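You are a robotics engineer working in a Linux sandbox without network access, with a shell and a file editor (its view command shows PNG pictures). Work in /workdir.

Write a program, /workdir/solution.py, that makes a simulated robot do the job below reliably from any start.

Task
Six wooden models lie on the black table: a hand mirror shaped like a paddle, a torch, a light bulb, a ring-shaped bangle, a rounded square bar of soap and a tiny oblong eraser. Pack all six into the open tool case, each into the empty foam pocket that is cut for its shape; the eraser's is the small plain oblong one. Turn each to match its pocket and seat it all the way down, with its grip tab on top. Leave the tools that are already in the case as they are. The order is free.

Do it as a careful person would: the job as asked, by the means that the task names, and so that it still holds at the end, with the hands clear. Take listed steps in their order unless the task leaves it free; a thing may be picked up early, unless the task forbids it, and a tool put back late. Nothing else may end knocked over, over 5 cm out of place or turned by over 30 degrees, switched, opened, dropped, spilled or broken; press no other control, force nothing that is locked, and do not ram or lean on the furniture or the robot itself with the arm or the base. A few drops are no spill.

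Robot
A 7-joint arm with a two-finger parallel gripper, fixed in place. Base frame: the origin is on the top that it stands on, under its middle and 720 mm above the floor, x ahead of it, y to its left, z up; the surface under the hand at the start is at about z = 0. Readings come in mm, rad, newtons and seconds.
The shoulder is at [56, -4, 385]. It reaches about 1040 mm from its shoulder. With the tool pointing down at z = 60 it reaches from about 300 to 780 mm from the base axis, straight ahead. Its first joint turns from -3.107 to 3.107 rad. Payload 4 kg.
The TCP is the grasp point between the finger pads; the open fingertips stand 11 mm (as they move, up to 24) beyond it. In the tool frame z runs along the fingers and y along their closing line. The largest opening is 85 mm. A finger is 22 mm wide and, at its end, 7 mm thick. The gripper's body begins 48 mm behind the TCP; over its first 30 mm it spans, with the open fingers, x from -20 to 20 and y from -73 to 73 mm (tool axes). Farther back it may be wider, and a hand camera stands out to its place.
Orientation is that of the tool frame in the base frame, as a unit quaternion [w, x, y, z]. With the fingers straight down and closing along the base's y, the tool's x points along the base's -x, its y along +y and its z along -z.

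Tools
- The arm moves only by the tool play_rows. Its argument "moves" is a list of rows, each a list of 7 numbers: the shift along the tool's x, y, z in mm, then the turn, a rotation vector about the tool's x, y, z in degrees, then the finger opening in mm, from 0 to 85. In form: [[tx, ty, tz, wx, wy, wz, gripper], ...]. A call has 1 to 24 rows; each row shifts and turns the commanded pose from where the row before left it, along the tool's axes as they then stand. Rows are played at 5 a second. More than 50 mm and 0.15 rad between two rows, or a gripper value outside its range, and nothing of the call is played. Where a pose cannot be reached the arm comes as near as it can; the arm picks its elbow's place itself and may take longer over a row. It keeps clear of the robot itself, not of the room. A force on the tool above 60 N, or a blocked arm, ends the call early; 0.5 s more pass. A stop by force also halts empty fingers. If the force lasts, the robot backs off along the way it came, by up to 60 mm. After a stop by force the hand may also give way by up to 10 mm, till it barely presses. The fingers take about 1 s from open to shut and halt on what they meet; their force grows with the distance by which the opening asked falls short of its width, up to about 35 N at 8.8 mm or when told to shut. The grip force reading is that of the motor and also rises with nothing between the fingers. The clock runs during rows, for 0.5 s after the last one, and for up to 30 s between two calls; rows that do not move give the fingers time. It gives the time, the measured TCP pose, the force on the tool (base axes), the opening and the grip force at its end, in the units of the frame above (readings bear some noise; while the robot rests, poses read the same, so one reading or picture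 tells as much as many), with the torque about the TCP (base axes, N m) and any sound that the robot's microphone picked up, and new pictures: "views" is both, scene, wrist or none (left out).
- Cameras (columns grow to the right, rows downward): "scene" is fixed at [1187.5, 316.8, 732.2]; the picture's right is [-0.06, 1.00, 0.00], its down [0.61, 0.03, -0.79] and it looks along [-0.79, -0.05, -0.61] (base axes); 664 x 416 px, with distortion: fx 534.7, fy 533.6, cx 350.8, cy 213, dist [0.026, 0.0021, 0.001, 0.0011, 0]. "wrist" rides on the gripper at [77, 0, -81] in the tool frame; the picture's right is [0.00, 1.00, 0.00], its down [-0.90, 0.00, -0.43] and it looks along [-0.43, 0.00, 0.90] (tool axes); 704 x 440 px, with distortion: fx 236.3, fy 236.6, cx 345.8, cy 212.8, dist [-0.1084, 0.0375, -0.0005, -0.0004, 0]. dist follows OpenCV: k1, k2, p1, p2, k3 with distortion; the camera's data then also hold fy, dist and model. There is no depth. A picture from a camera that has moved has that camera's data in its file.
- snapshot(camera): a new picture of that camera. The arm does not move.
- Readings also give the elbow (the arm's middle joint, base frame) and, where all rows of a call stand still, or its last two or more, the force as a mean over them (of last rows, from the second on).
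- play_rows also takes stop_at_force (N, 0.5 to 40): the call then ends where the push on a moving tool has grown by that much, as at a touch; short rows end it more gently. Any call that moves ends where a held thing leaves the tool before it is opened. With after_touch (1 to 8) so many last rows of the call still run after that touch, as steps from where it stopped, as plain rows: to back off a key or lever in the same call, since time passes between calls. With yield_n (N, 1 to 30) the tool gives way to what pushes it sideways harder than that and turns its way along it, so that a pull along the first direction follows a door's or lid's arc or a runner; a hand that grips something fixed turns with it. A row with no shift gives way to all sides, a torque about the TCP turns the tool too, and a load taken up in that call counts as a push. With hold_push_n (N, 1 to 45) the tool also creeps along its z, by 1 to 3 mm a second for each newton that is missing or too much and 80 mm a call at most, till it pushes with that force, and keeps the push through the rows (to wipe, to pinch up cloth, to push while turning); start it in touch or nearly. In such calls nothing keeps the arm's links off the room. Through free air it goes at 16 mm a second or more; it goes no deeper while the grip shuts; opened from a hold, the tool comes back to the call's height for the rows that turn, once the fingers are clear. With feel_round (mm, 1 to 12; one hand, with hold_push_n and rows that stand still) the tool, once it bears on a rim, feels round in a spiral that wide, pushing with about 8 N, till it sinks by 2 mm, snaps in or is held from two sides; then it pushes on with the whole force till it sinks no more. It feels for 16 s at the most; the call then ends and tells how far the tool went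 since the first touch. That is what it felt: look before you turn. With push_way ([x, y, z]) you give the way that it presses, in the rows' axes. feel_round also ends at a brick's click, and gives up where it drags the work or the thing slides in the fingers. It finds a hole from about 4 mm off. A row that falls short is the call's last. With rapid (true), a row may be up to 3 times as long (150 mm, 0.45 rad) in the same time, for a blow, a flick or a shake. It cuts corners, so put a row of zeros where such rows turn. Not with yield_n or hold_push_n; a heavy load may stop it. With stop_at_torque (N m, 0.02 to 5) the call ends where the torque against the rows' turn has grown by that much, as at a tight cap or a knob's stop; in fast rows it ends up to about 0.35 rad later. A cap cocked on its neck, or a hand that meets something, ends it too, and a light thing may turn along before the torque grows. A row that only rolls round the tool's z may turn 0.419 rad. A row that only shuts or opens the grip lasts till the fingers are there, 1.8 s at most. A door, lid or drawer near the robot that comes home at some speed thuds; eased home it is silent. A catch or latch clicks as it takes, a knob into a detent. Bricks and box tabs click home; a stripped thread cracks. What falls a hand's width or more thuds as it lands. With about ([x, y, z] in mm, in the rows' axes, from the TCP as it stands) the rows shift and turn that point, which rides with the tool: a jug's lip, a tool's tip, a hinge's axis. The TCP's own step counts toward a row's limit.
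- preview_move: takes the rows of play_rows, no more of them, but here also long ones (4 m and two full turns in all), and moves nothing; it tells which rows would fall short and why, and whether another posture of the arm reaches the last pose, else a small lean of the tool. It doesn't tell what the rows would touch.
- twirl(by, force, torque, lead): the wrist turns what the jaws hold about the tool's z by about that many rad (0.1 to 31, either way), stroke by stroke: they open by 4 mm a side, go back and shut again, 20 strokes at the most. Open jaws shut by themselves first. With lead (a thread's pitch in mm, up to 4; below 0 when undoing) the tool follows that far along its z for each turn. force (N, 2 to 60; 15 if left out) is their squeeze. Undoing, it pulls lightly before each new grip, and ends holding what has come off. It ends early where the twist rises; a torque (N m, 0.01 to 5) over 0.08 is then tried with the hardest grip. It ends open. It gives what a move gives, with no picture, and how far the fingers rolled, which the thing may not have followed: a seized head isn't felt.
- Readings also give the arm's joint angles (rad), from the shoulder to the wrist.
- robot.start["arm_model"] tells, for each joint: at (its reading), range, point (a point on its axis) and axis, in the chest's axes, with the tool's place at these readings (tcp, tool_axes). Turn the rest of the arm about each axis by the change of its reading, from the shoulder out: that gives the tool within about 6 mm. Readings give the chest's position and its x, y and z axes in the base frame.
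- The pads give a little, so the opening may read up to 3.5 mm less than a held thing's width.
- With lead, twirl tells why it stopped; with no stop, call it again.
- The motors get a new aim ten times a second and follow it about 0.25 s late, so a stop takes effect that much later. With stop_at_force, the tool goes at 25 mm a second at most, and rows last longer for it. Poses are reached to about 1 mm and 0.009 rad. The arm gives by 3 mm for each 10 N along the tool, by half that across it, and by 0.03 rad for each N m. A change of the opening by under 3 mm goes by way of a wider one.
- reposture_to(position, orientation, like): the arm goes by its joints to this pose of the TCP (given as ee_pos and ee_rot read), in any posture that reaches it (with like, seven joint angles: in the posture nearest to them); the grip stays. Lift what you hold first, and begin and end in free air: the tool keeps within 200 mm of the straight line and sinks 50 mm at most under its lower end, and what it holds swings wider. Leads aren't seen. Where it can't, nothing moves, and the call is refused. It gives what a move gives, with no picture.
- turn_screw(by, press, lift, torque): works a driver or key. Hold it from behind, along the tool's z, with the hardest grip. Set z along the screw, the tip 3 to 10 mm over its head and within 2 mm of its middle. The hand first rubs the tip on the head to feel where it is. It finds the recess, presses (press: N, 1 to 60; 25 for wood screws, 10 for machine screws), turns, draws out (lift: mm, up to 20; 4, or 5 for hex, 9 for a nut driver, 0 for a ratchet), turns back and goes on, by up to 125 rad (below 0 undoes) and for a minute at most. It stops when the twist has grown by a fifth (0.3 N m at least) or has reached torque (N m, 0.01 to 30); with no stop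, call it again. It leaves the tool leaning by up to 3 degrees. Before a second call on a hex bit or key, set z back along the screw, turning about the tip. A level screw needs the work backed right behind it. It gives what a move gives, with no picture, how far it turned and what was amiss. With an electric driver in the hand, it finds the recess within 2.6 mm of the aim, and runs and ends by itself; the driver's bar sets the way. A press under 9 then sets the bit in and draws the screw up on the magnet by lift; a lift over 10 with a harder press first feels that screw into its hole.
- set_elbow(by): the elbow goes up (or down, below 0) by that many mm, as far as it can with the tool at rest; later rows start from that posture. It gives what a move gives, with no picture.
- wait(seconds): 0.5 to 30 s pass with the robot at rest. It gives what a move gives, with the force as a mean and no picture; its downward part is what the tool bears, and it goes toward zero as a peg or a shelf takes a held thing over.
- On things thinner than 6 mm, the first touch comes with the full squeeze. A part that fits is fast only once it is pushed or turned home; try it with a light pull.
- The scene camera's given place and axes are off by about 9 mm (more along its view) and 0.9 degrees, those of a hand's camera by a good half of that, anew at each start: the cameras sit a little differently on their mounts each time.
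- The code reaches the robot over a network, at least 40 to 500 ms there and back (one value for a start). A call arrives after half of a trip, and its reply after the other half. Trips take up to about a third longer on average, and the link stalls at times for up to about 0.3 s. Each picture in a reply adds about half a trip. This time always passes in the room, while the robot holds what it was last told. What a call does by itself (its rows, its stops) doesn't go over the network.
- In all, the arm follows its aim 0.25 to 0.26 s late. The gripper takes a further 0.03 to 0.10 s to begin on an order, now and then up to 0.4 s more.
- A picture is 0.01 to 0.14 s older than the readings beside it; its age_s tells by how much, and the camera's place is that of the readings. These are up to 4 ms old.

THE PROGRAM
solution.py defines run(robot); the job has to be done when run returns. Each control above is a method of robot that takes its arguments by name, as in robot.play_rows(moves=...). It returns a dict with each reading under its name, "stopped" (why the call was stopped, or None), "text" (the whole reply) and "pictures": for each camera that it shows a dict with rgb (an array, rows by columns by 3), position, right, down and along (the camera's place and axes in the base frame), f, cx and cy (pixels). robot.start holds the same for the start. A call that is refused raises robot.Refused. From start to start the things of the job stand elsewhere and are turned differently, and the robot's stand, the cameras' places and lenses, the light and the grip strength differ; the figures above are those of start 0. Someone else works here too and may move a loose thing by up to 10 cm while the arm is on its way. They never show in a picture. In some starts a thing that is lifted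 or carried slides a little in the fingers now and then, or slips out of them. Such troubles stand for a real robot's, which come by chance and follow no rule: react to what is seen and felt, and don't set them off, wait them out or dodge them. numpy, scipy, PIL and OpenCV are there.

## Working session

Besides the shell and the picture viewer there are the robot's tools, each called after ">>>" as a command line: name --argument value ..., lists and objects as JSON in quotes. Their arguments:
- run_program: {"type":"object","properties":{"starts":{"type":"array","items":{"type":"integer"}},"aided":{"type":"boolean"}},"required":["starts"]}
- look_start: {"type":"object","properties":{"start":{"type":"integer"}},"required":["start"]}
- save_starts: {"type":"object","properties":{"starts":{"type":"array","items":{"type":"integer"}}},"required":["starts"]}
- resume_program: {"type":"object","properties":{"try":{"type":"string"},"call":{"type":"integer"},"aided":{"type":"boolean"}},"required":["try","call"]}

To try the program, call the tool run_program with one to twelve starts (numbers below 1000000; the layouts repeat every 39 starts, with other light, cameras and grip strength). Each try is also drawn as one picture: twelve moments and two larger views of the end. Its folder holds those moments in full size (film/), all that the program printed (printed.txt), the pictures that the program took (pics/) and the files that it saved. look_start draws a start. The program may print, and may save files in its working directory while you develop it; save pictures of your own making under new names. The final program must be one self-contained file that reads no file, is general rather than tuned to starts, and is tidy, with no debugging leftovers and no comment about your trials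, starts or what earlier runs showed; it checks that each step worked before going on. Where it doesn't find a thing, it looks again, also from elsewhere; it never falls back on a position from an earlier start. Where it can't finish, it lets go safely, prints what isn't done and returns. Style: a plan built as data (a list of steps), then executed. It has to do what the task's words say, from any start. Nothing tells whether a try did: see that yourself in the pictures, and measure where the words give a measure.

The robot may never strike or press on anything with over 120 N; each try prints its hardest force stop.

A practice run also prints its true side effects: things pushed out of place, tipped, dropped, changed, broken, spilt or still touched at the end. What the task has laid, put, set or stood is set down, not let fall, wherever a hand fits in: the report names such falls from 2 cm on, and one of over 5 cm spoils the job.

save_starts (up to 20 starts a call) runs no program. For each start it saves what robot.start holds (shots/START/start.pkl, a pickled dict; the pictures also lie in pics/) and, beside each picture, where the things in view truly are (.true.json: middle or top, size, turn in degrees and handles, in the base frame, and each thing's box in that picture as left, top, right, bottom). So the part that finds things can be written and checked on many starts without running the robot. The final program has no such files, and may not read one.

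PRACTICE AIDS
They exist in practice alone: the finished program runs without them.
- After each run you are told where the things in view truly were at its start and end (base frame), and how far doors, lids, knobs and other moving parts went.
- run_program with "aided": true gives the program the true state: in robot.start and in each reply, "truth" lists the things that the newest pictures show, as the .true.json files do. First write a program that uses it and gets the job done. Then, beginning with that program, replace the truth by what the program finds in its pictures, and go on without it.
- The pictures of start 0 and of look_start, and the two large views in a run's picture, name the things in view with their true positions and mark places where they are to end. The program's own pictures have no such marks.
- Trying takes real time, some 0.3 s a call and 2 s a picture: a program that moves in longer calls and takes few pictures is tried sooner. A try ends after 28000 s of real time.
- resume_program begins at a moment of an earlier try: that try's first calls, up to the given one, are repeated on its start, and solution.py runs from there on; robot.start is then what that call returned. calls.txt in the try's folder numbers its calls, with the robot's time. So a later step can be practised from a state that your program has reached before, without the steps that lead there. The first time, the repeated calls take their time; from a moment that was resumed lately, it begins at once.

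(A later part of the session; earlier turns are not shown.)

>>> run_program --starts '[3905,3919,3920,3922,3923,3925,3926,3928]'

```text
start 3905: the program ran to its end; ended at 887 s after 382 calls; force stops 0; side effects: none; picture: runs/040_start3905/film.png
truly, at the start (base frame, mm): wooden hand mirror middle [547.0, 228.0, 18.0], turned -125.0 degrees; mirror pocket top [877.0, -178.0, 189.0], turned 45.0 degrees; wooden bangle middle [363.0, -266.0, 16.0], turned -32.0 degrees; bangle pocket top [805.0, -117.0, 191.0], turned 105.0 degrees; wooden eraser middle [429.0, 57.0, 16.0], turned -88.0 degrees; eraser pocket top [778.0, -206.0, 193.0], turned -45.0 degrees; wooden soap bar middle [268.0, 306.0, 20.0], turned 131.0 degrees; soap pocket top [870.0, -49.0, 185.0], turned -45.0 degrees; wooden light bulb middle [302.0, -24.0, 38.0], turned -99.0 degrees; bulb pocket top [807.0, 1.0, 165.0], turned -83.0 degrees; wooden torch middle [371.0, 399.0, 29.0], turned 145.0 degrees; torch pocket top [803.0, 105.0, 173.0], turned -135.0 degrees; far case latch middle [755.0, 226.0, 168.0], turned to 176.0 degrees (shut 0.0, open 176.0); near case latch middle [500.0, -29.0, 168.0], turned to 176.0 degrees (shut 0.0, open 176.0); wooden screwdriver middle [616.0, -84.0, 205.0], turned -135.0 degrees
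truly, at the end (base frame, mm): wooden hand mirror middle [877.0, -178.0, 207.0], turned 45.0 degrees; mirror pocket top [877.0, -178.0, 189.0], turned 45.0 degrees; wooden bangle middle [804.0, -117.0, 207.0], turned 104.0 degrees; bangle pocket top [805.0, -117.0, 191.0], turned 105.0 degrees; wooden eraser middle [778.0, -206.0, 208.0], turned -45.0 degrees; eraser pocket top [778.0, -206.0, 193.0], turned -45.0 degrees; wooden soap bar middle [870.0, -50.0, 204.0], turned 45.0 degrees; soap pocket top [870.0, -49.0, 185.0], turned -45.0 degrees; wooden light bulb middle [810.0, 1.0, 203.0], turned -83.0 degrees; bulb pocket top [807.0, 1.0, 165.0], turned -83.0 degrees; wooden torch middle [802.0, 105.0, 201.0], turned -135.0 degrees; torch pocket top [803.0, 105.0, 173.0], turned -135.0 degrees; wooden screwdriver middle [616.0, -84.0, 205.0], turned -135.0 degrees; near case latch middle [500.0, -29.0, 168.0], turned to 176.0 degrees (shut 0.0, open 176.0); large wooden spanner middle [676.0, -127.0, 211.0], turned 46.0 degrees; wooden perfume bottle middle [714.0, -280.0, 209.0], turned 137.0 degrees
truly, parts that move: far case latch turns from 0 (shut) to 176 (open) degrees: 176 at the start, 176 to 176 on the way, 176 at the end; near case latch turns from 0 (shut) to 176 (open) degrees: 176 at the start, 176 to 176 on the way, 176 at the end; near stay arm turns from -4 (shut) to 175 (open) degrees: -0 at the start, -0 to -0 on the way, -0 at the end; red sunglasses left temple turns from 88 (shut) to 0 (open) degrees: -0 at the start, -0 to -0 on the way, -0 at the end; red sunglasses right temple turns from 88 (shut) to 0 (open) degrees: 0 at the start, 0 to 0 on the way, 0 at the end; near stay link turns from 0 (shut) to 178 (open) degrees: -0 at the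 start, -0 to -0 on the way, -0 at the end; far stay arm turns from -4 (shut) to 175 (open) degrees: -0 at the start, -0 to -0 on the way, -0 at the end; far stay link turns from 0 (shut) to 178 (open) degrees: -0 at the start, -0 to -0 on the way, -0 at the end
pack the soap: it has been moved
pack the bangle: it slipped out of the fingers
pack the bangle: it slipped out of the fingers
All six models are in their pockets.

start 3919: the program ran to its end; ended at 1046 s after 427 calls; force stops 0; side effects: none; picture: runs/040_start3919/film.png
truly, at the start (base frame, mm): wooden hand mirror middle [379.0, 330.0, 18.0], turned -82.0 degrees; mirror pocket top [877.0, -178.0, 189.0], turned 45.0 degrees; wooden bangle middle [186.0, -230.0, 16.0], turned 62.0 degrees; bangle pocket top [805.0, -117.0, 191.0], turned 105.0 degrees; wooden eraser middle [204.0, 227.0, 16.0], turned 143.0 degrees; eraser pocket top [778.0, -206.0, 193.0], turned -45.0 degrees; wooden soap bar middle [453.0, 111.0, 20.0], turned -58.0 degrees; soap pocket top [870.0, -49.0, 185.0], turned -45.0 degrees; wooden light bulb middle [402.0, 19.0, 38.0], turned -130.0 degrees; bulb pocket top [807.0, 1.0, 165.0], turned -83.0 degrees; wooden torch middle [535.0, 480.0, 29.0], turned -84.0 degrees; torch pocket top [803.0, 105.0, 173.0], turned -135.0 degrees; far case latch middle [755.0, 226.0, 168.0], turned to 176.0 degrees (shut 0.0, open 176.0); near case latch middle [500.0, -29.0, 168.0], turned to 176.0 degrees (shut 0.0, open 176.0); wooden screwdriver middle [616.0, -84.0, 205.0], turned -135.0 degrees
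truly, at the end (base frame, mm): wooden hand mirror middle [877.0, -179.0, 207.0], turned 45.0 degrees; mirror pocket top [877.0, -178.0, 189.0], turned 45.0 degrees; wooden bangle middle [803.0, -118.0, 207.0], turned 105.0 degrees; bangle pocket top [805.0, -117.0, 191.0], turned 105.0 degrees; wooden eraser middle [778.0, -208.0, 208.0], turned -45.0 degrees; eraser pocket top [778.0, -206.0, 193.0], turned -45.0 degrees; wooden soap bar middle [870.0, -49.0, 204.0], turned -45.0 degrees; soap pocket top [870.0, -49.0, 185.0], turned -45.0 degrees; wooden light bulb middle [810.0, 1.0, 203.0], turned -84.0 degrees; bulb pocket top [807.0, 1.0, 165.0], turned -83.0 degrees; wooden torch middle [801.0, 106.0, 201.0], turned -135.0 degrees; torch pocket top [803.0, 105.0, 173.0], turned -135.0 degrees; wooden screwdriver middle [616.0, -84.0, 205.0], turned -135.0 degrees; near case latch middle [500.0, -29.0, 168.0], turned to 176.0 degrees (shut 0.0, open 176.0); large wooden spanner middle [676.0, -127.0, 211.0], turned 46.0 degrees; wooden perfume bottle middle [714.0, -280.0, 209.0], turned 137.0 degrees
truly, parts that move: far case latch turns from 0 (shut) to 176 (open) degrees: 176 at the start, 176 to 176 on the way, 176 at the end; near case latch turns from 0 (shut) to 176 (open) degrees: 176 at the start, 176 to 176 on the way, 176 at the end; near stay arm turns from -4 (shut) to 175 (open) degrees: -0 at the start, -0 to -0 on the way, -0 at the end; red sunglasses left temple turns from 88 (shut) to 0 (open) degrees: -0 at the start, -0 to -0 on the way, -0 at the end; far stay arm turns from -4 (shut) to 175 (open) degrees: -0 at the start, -0 to -0 on the way, -0 at the end; far stay link turns from 0 (shut) to 178 (open) degrees: -0 at the start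, -0 to -0 on the way, -0 at the end; near stay link turns from 0 (shut) to 178 (open) degrees: -0 at the start, -0 to -0 on the way, -0 at the end
pack the torch: it slipped out of the fingers
All six models are in their pockets.

start 3920: the program ran to its end; ended at 505 s after 237 calls; force stops 0; side effects: none; picture: runs/040_start3920/film.png
truly, at the start (base frame, mm): wooden hand mirror middle [554.0, 341.0, 18.0], turned 160.0 degrees; mirror pocket top [503.0, -99.0, 198.0], turned 0.0 degrees; wooden bangle middle [-3.0, 530.0, 16.0], turned -81.0 degrees; bangle pocket top [494.0, -5.0, 200.0], turned 60.0 degrees; wooden eraser middle [238.0, 697.0, 16.0], turned 24.0 degrees; eraser pocket top [412.0, -49.0, 199.0], turned -90.0 degrees; wooden soap bar middle [376.0, 738.0, 20.0], turned 88.0 degrees; soap pocket top [588.0, -3.0, 197.0], turned -90.0 degrees; wooden light bulb middle [316.0, 438.0, 38.0], turned 53.0 degrees; bulb pocket top [580.0, 77.0, 176.0], turned -128.0 degrees; wooden torch middle [524.0, 730.0, 29.0], turned -8.0 degrees; torch pocket top [650.0, 154.0, 186.0], turned -180.0 degrees; wooden screwdriver middle [384.0, 152.0, 211.0], turned 180.0 degrees; large wooden spanner middle [396.0, 79.0, 217.0], turned 1.0 degrees; tool case middle [523.0, 20.0, 145.0], turned -90.0 degrees; wooden pen middle [748.0, 18.0, 228.0], turned -90.0 degrees
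truly, at the end (base frame, mm): wooden hand mirror middle [502.0, -99.0, 216.0], turned 0.0 degrees; mirror pocket top [503.0, -99.0, 198.0], turned 0.0 degrees; wooden bangle middle [494.0, -5.0, 216.0], turned 60.0 degrees; bangle pocket top [494.0, -5.0, 200.0], turned 60.0 degrees; wooden eraser middle [412.0, -50.0, 215.0], turned 90.0 degrees; eraser pocket top [412.0, -49.0, 199.0], turned -90.0 degrees; wooden soap bar middle [588.0, -3.0, 216.0], turned -90.0 degrees; soap pocket top [588.0, -3.0, 197.0], turned -90.0 degrees; wooden light bulb middle [580.0, 75.0, 215.0], turned -129.0 degrees; bulb pocket top [580.0, 77.0, 176.0], turned -128.0 degrees; wooden torch middle [649.0, 154.0, 215.0], turned -180.0 degrees; torch pocket top [650.0, 154.0, 186.0], turned -180.0 degrees; large wooden spanner middle [396.0, 79.0, 217.0], turned 1.0 degrees; wooden screwdriver middle [384.0, 152.0, 211.0], turned 180.0 degrees; wooden perfume bottle middle [315.0, -55.0, 212.0], turned 0.0 degrees; perfume bottle cap middle [315.0, -92.0, 200.0], turned 1.0 degrees
truly, parts that move: far case latch turns from 0 (shut) to 176 (open) degrees: 176 at the start, 176 to 176 on the way, 176 at the end; near case latch turns from 0 (shut) to 176 (open) degrees: 176 at the start, 176 to 176 on the way, 176 at the end
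All six models are in their pockets.

start 3922: the program ran to its end; ended at 1075 s after 453 calls; force stops 0; side effects: none; picture: runs/040_start3922/film.png
truly, at the start (base frame, mm): wooden hand mirror middle [612.0, -693.0, 18.0], turned 172.0 degrees; mirror pocket top [53.0, -494.0, 189.0], turned -90.0 degrees; wooden bangle middle [377.0, -99.0, 16.0], turned 93.0 degrees; bangle pocket top [148.0, -486.0, 191.0], turned -30.0 degrees; wooden eraser middle [535.0, -333.0, 16.0], turned -1.0 degrees; eraser pocket top [103.0, -404.0, 193.0], turned 180.0 degrees; wooden soap bar middle [807.0, -180.0, 20.0], turned -55.0 degrees; soap pocket top [149.0, -580.0, 185.0], turned 180.0 degrees; wooden light bulb middle [496.0, -464.0, 38.0], turned -32.0 degrees; bulb pocket top [229.0, -571.0, 165.0], turned 142.0 degrees; wooden torch middle [701.0, -363.0, 29.0], turned 171.0 degrees; torch pocket top [305.0, -642.0, 173.0], turned 90.0 degrees; large wooden spanner middle [232.0, -388.0, 211.0], turned -89.0 degrees; wooden screwdriver middle [305.0, -376.0, 205.0], turned 90.0 degrees; wooden perfume bottle middle [96.0, -307.0, 209.0], turned 2.0 degrees; near case latch middle [426.0, -333.0, 168.0], turned to 176.0 degrees (shut 0.0, open 176.0)
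truly, at the end (base frame, mm): wooden hand mirror middle [53.0, -494.0, 207.0], turned -90.0 degrees; mirror pocket top [53.0, -494.0, 189.0], turned -90.0 degrees; wooden bangle middle [148.0, -486.0, 207.0], turned -30.0 degrees; bangle pocket top [148.0, -486.0, 191.0], turned -30.0 degrees; wooden eraser middle [103.0, -405.0, 208.0], turned 0.0 degrees; eraser pocket top [103.0, -404.0, 193.0], turned 180.0 degrees; wooden soap bar middle [149.0, -580.0, 204.0], turned 180.0 degrees; soap pocket top [149.0, -580.0, 185.0], turned 180.0 degrees; wooden light bulb middle [228.0, -572.0, 203.0], turned 142.0 degrees; bulb pocket top [229.0, -571.0, 165.0], turned 142.0 degrees; wooden torch middle [306.0, -643.0, 201.0], turned 90.0 degrees; torch pocket top [305.0, -642.0, 173.0], turned 90.0 degrees; wooden screwdriver middle [305.0, -376.0, 205.0], turned 90.0 degrees; large wooden spanner middle [232.0, -388.0, 211.0], turned -89.0 degrees; near case latch middle [426.0, -333.0, 168.0], turned to 176.0 degrees (shut 0.0, open 176.0); far case latch middle [426.0, -693.0, 168.0], turned to 176.0 degrees (shut 0.0, open 176.0)
truly, parts that move: near case latch turns from 0 (shut) to 176 (open) degrees: 176 at the start, 176 to 176 on the way, 176 at the end; far case latch turns from 0 (shut) to 176 (open) degrees: 176 at the start, 176 to 176 on the way, 176 at the end; red sunglasses left temple turns from 88 (shut) to 0 (open) degrees: -0 at the start, -0 to -0 on the way, -0 at the end; near stay arm turns from -4 (shut) to 175 (open) degrees: -0 at the start, -0 to -0 on the way, -0 at the end
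pack the bulb: it is no longer where it was
pack the torch: it slipped out of the fingers
pack the torch: it slipped out of the fingers
pack the torch: it slipped out of the fingers
pack the soap: it slipped out of the fingers
All six models are in their pockets.

start 3923: the program ran to its end; ended at 863 s after 378 calls; force stops 0; side effects: none; picture: runs/040_start3923/film.png
truly, at the start (base frame, mm): wooden hand mirror middle [513.0, 413.0, 18.0], turned 166.0 degrees; mirror pocket top [494.0, -46.0, 189.0], turned 0.0 degrees; wooden bangle middle [35.0, 515.0, 16.0], turned 147.0 degrees; bangle pocket top [486.0, 48.0, 191.0], turned 60.0 degrees; wooden eraser middle [289.0, 570.0, 16.0], turned 10.0 degrees; eraser pocket top [404.0, 3.0, 193.0], turned -90.0 degrees; wooden soap bar middle [424.0, 716.0, 20.0], turned 146.0 degrees; soap pocket top [580.0, 49.0, 185.0], turned -90.0 degrees; wooden light bulb middle [265.0, 424.0, 38.0], turned -149.0 degrees; bulb pocket top [571.0, 129.0, 165.0], turned -128.0 degrees; wooden torch middle [680.0, 700.0, 29.0], turned -114.0 degrees; torch pocket top [642.0, 206.0, 173.0], turned 180.0 degrees; near case latch middle [333.0, 326.0, 168.0], turned to 176.0 degrees (shut 0.0, open 176.0); wooden screwdriver middle [376.0, 205.0, 205.0], turned 180.0 degrees; large wooden spanner middle [388.0, 132.0, 211.0], turned 1.0 degrees; near stay arm middle [188.0, -44.0, 262.0], turned to -0.0 degrees (shut -4.0, open 175.0)
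truly, at the end (base frame, mm): wooden hand mirror middle [494.0, -47.0, 207.0], turned 0.0 degrees; mirror pocket top [494.0, -46.0, 189.0], turned 0.0 degrees; wooden bangle middle [486.0, 48.0, 207.0], turned 61.0 degrees; bangle pocket top [486.0, 48.0, 191.0], turned 60.0 degrees; wooden eraser middle [404.0, 4.0, 208.0], turned -90.0 degrees; eraser pocket top [404.0, 3.0, 193.0], turned -90.0 degrees; wooden soap bar middle [581.0, 49.0, 204.0], turned 90.0 degrees; soap pocket top [580.0, 49.0, 185.0], turned -90.0 degrees; wooden light bulb middle [572.0, 127.0, 203.0], turned -128.0 degrees; bulb pocket top [571.0, 129.0, 165.0], turned -128.0 degrees; wooden torch middle [642.0, 205.0, 201.0], turned -180.0 degrees; torch pocket top [642.0, 206.0, 173.0], turned -180.0 degrees; wooden screwdriver middle [376.0, 205.0, 205.0], turned 180.0 degrees; large wooden spanner middle [388.0, 132.0, 211.0], turned 1.0 degrees; near case latch middle [333.0, 326.0, 168.0], turned to 176.0 degrees (shut 0.0, open 176.0); far case latch middle [693.0, 326.0, 168.0], turned to 176.0 degrees (shut 0.0, open 176.0)
truly, parts that move: near case latch turns from 0 (shut) to 176 (open) degrees: 176 at the start, 176 to 176 on the way, 176 at the end; near stay arm turns from -4 (shut) to 175 (open) degrees: -0 at the start, -0 to -0 on the way, -0 at the end; far case latch turns from 0 (shut) to 176 (open) degrees: 176 at the start, 176 to 176 on the way, 176 at the end
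pack the soap: the fingers shut to 0 mm instead of 36 mm
pack the soap: it slipped out of the fingers
pack the bangle: it slipped out of the fingers
pack the eraser: it slipped out of the fingers
All six models are in their pockets.

start 3925: the program ran to its end; ended at 647 s after 264 calls; force stops 0; side effects: none; picture: runs/040_start3925/film.png
truly, at the start (base frame, mm): wooden hand mirror middle [728.0, 360.0, 18.0], turned 150.0 degrees; mirror pocket top [494.0, -96.0, 189.0], turned 0.0 degrees; wooden bangle middle [323.0, 411.0, 16.0], turned 107.0 degrees; bangle pocket top [486.0, -2.0, 191.0], turned 60.0 degrees; wooden eraser middle [195.0, 687.0, 16.0], turned -40.0 degrees; eraser pocket top [404.0, -47.0, 193.0], turned -90.0 degrees; wooden soap bar middle [387.0, 619.0, 20.0], turned -133.0 degrees; soap pocket top [580.0, -1.0, 185.0], turned -90.0 degrees; wooden light bulb middle [172.0, 594.0, 38.0], turned -18.0 degrees; bulb pocket top [571.0, 79.0, 165.0], turned -128.0 degrees; wooden torch middle [554.0, 727.0, 29.0], turned -91.0 degrees; torch pocket top [642.0, 156.0, 173.0], turned 180.0 degrees; wooden screwdriver middle [376.0, 155.0, 205.0], turned 180.0 degrees; large wooden spanner middle [388.0, 82.0, 211.0], turned 1.0 degrees; near case latch middle [333.0, 276.0, 168.0], turned to 176.0 degrees (shut 0.0, open 176.0); wooden perfume bottle middle [307.0, -54.0, 209.0], turned 92.0 degrees
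truly, at the end (base frame, mm): wooden hand mirror middle [493.0, -96.0, 207.0], turned 0.0 degrees; mirror pocket top [494.0, -96.0, 189.0], turned 0.0 degrees; wooden bangle middle [486.0, -3.0, 207.0], turned 60.0 degrees; bangle pocket top [486.0, -2.0, 191.0], turned 60.0 degrees; wooden eraser middle [405.0, -47.0, 208.0], turned 90.0 degrees; eraser pocket top [404.0, -47.0, 193.0], turned -90.0 degrees; wooden soap bar middle [580.0, 0.0, 204.0], turned 90.0 degrees; soap pocket top [580.0, -1.0, 185.0], turned -90.0 degrees; wooden light bulb middle [573.0, 79.0, 203.0], turned -128.0 degrees; bulb pocket top [571.0, 79.0, 165.0], turned -128.0 degrees; wooden torch middle [642.0, 155.0, 201.0], turned 180.0 degrees; torch pocket top [642.0, 156.0, 173.0], turned 180.0 degrees; wooden screwdriver middle [376.0, 155.0, 205.0], turned 180.0 degrees; large wooden spanner middle [388.0, 82.0, 211.0], turned 1.0 degrees; far case latch middle [693.0, 276.0, 168.0], turned to 176.0 degrees (shut 0.0, open 176.0); tool case middle [513.0, 23.0, 135.0], turned -90.0 degrees
truly, parts that move: near case latch turns from 0 (shut) to 176 (open) degrees: 176 at the start, 176 to 176 on the way, 176 at the end; far case latch turns from 0 (shut) to 176 (open) degrees: 176 at the start, 176 to 176 on the way, 176 at the end; far stay arm turns from -4 (shut) to 175 (open) degrees: -0 at the start, -0 to -0 on the way, -0 at the end
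All six models are in their pockets.

start 3926: the program ran to its end; ended at 767 s after 314 calls; force stops 0; side effects: none; picture: runs/040_start3926/film.png
truly, at the start (base frame, mm): wooden hand mirror middle [435.0, -575.0, 18.0], turned 17.0 degrees; mirror pocket top [53.0, -494.0, 189.0], turned -90.0 degrees; wooden bangle middle [626.0, 70.0, 16.0], turned 74.0 degrees; bangle pocket top [148.0, -486.0, 191.0], turned -30.0 degrees; wooden eraser middle [882.0, -180.0, 16.0], turned -103.0 degrees; eraser pocket top [103.0, -404.0, 193.0], turned 180.0 degrees; wooden soap bar middle [774.0, -319.0, 20.0], turned 71.0 degrees; soap pocket top [149.0, -580.0, 185.0], turned 180.0 degrees; wooden light bulb middle [542.0, -278.0, 38.0], turned 28.0 degrees; bulb pocket top [229.0, -571.0, 165.0], turned 142.0 degrees; wooden torch middle [732.0, -519.0, 29.0], turned -167.0 degrees; torch pocket top [305.0, -642.0, 173.0], turned 90.0 degrees; large wooden spanner middle [232.0, -388.0, 211.0], turned -89.0 degrees; near stay arm middle [56.0, -188.0, 262.0], turned to -0.0 degrees (shut -4.0, open 175.0); wooden perfume bottle middle [96.0, -307.0, 209.0], turned 2.0 degrees; perfume bottle cap middle [59.0, -307.0, 197.0], turned 0.0 degrees
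truly, at the end (base frame, mm): wooden hand mirror middle [53.0, -494.0, 207.0], turned -90.0 degrees; mirror pocket top [53.0, -494.0, 189.0], turned -90.0 degrees; wooden bangle middle [148.0, -486.0, 207.0], turned -30.0 degrees; bangle pocket top [148.0, -486.0, 191.0], turned -30.0 degrees; wooden eraser middle [103.0, -404.0, 208.0], turned 0.0 degrees; eraser pocket top [103.0, -404.0, 193.0], turned 180.0 degrees; wooden soap bar middle [149.0, -581.0, 204.0], turned -90.0 degrees; soap pocket top [149.0, -580.0, 185.0], turned 180.0 degrees; wooden light bulb middle [228.0, -574.0, 203.0], turned 141.0 degrees; bulb pocket top [229.0, -571.0, 165.0], turned 142.0 degrees; wooden torch middle [306.0, -643.0, 201.0], turned 90.0 degrees; torch pocket top [305.0, -642.0, 173.0], turned 90.0 degrees; wooden screwdriver middle [305.0, -376.0, 205.0], turned 90.0 degrees; large wooden spanner middle [232.0, -388.0, 211.0], turned -89.0 degrees; near case latch middle [426.0, -333.0, 168.0], turned to 176.0 degrees (shut 0.0, open 176.0); wooden perfume bottle middle [96.0, -307.0, 209.0], turned 2.0 degrees
truly, parts that move: near stay arm turns from -4 (shut) to 175 (open) degrees: -0 at the start, -0 to -0 on the way, -0 at the end; near case latch turns from 0 (shut) to 176 (open) degrees: 176 at the start, 176 to 176 on the way, 176 at the end; far case latch turns from 0 (shut) to 176 (open) degrees: 176 at the start, 176 to 176 on the way, 176 at the end; red sunglasses right temple turns from 88 (shut) to 0 (open) degrees: 0 at the start, 0 to 0 on the way, 0 at the end
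pack the torch: it slipped out of the fingers
pack the mirror: it slipped out of the fingers
All six models are in their pockets.

start 3928: the program ran to its end; ended at 507 s after 233 calls; force stops 0; side effects: none; picture: runs/040_start3928/film.png
truly, at the start (base frame, mm): wooden hand mirror middle [567.0, 701.0, 18.0], turned 135.0 degrees; mirror pocket top [494.0, -46.0, 189.0], turned 0.0 degrees; wooden bangle middle [36.0, 585.0, 16.0], turned -35.0 degrees; bangle pocket top [486.0, 48.0, 191.0], turned 60.0 degrees; wooden eraser middle [326.0, 533.0, 16.0], turned 119.0 degrees; eraser pocket top [404.0, 3.0, 193.0], turned -90.0 degrees; wooden soap bar middle [397.0, 435.0, 20.0], turned 0.0 degrees; soap pocket top [580.0, 49.0, 185.0], turned -90.0 degrees; wooden light bulb middle [315.0, 431.0, 38.0], turned 95.0 degrees; bulb pocket top [571.0, 129.0, 165.0], turned -128.0 degrees; wooden torch middle [374.0, 792.0, 29.0], turned -88.0 degrees; torch pocket top [642.0, 206.0, 173.0], turned 180.0 degrees; near case latch middle [333.0, 326.0, 168.0], turned to 176.0 degrees (shut 0.0, open 176.0)
truly, at the end (base frame, mm): wooden hand mirror middle [493.0, -47.0, 207.0], turned 0.0 degrees; mirror pocket top [494.0, -46.0, 189.0], turned 0.0 degrees; wooden bangle middle [485.0, 49.0, 207.0], turned 60.0 degrees; bangle pocket top [486.0, 48.0, 191.0], turned 60.0 degrees; wooden eraser middle [404.0, 4.0, 208.0], turned 90.0 degrees; eraser pocket top [404.0, 3.0, 193.0], turned -90.0 degrees; wooden soap bar middle [581.0, 50.0, 204.0], turned -90.0 degrees; soap pocket top [580.0, 49.0, 185.0], turned -90.0 degrees; wooden light bulb middle [572.0, 128.0, 203.0], turned -128.0 degrees; bulb pocket top [571.0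, 129.0, 165.0], turned -128.0 degrees; wooden torch middle [644.0, 206.0, 201.0], turned -180.0 degrees; torch pocket top [642.0, 206.0, 173.0], turned 180.0 degrees; large wooden spanner middle [388.0, 132.0, 211.0], turned 1.0 degrees; wooden screwdriver middle [376.0, 205.0, 205.0], turned 180.0 degrees; wooden perfume bottle middle [307.0, -4.0, 209.0], turned 92.0 degrees; perfume bottle cap middle [307.0, -41.0, 197.0], turned 90.0 degrees
truly, parts that move: near case latch turns from 0 (shut) to 176 (open) degrees: 176 at the start, 176 to 176 on the way, 176 at the end; far case latch turns from 0 (shut) to 176 (open) degrees: 176 at the start, 176 to 176 on the way, 176 at the end; far stay arm turns from -4 (shut) to 175 (open) degrees: -0 at the start, -0 to -0 on the way, -0 at the end
All six models are in their pockets.
```

```bash
cd /workdir; wc -l solution.py; md5sum solution.py; cd dev; python lint.py; ls; cat build.sh
```

```text
2085 solution.py
912a7841282459a0d04fcbc7a7461c8d  solution.py
unused local remeasure_case shape
unused local carry shape
max line 119 over 120: []
['print(f"{task.name}: {setback}")', 'print(f"Not packed: {\', \'.join(left)}." if left else "All six models are in their pockets.")']
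an.py
ba.py
ba_004_start27.pkl
ba_004_start3.pkl
build.sh
cal
cases
chk.py
cs.py
dg.py
drag.py
drop.py
e1.py
e2.py
ed.py
env.py
env2.py
ep.py
ep1.pkl
ep2.pkl
ep3.pkl
exp2.py
explib.py
fp.py
hyp_ep1.pkl
hyp_ep2.pkl
hyp_ep3.pkl
ld.py
lib.py
lint.py
m1.png
m2.png
mont.py
nt.sh
o0.pkl
o1.pkl
o1.txt
o2.txt
o3.txt
objv.py
old
only_mirror.py
ortho.png
ortho.py
pairs.pkl
pc.py
pf.py
pf.sh
pile.py
piles
pl.sh
poses
pp.py
probe.py
pv.py
roll.py
rolls.pkl
rp.py
sc.py
sh.py
shapefit.py
sl.py
src
starts.pkl
t1.py
t10.py
t11.py
t12.py
t13.py
t14.py
t15.py
t16.py
t17.py
t18.py
t19.py
t2.py
t20.py
t21.py
t22.py
t23.py
t24.py
t25.py
t26.py
t27.py
t28.py
t29.py
t3.py
t30.py
t31.py
t32.py
t33.py
t4.py
t40.py
t41.py
t5.py
t50.py
t51.py
t52.py
t53.py
t54.py
t55.py
t56.py
t6.py
t7.py
t8.py
t9.py
tab.py
tip.py
un.py
wrap.py
#!/bin/bash
cd /workdir/dev; cat src/*.py > ../solution.py; [ "$1" = final ] || cat wrap.py $1 >> ../solution.py; cd ..; python -c "import solution"; rm -rf __pycache__; wc -l solution.py
```

```bash
cd /workdir; cat dev/src/*.py | md5sum; cat dev/old/src9/*.py | md5sum; grep -n "open(\|truth\|pickle\|imwrite" solution.py | head
```

```text
912a7841282459a0d04fcbc7a7461c8d  -
912a7841282459a0d04fcbc7a7461c8d  -
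```

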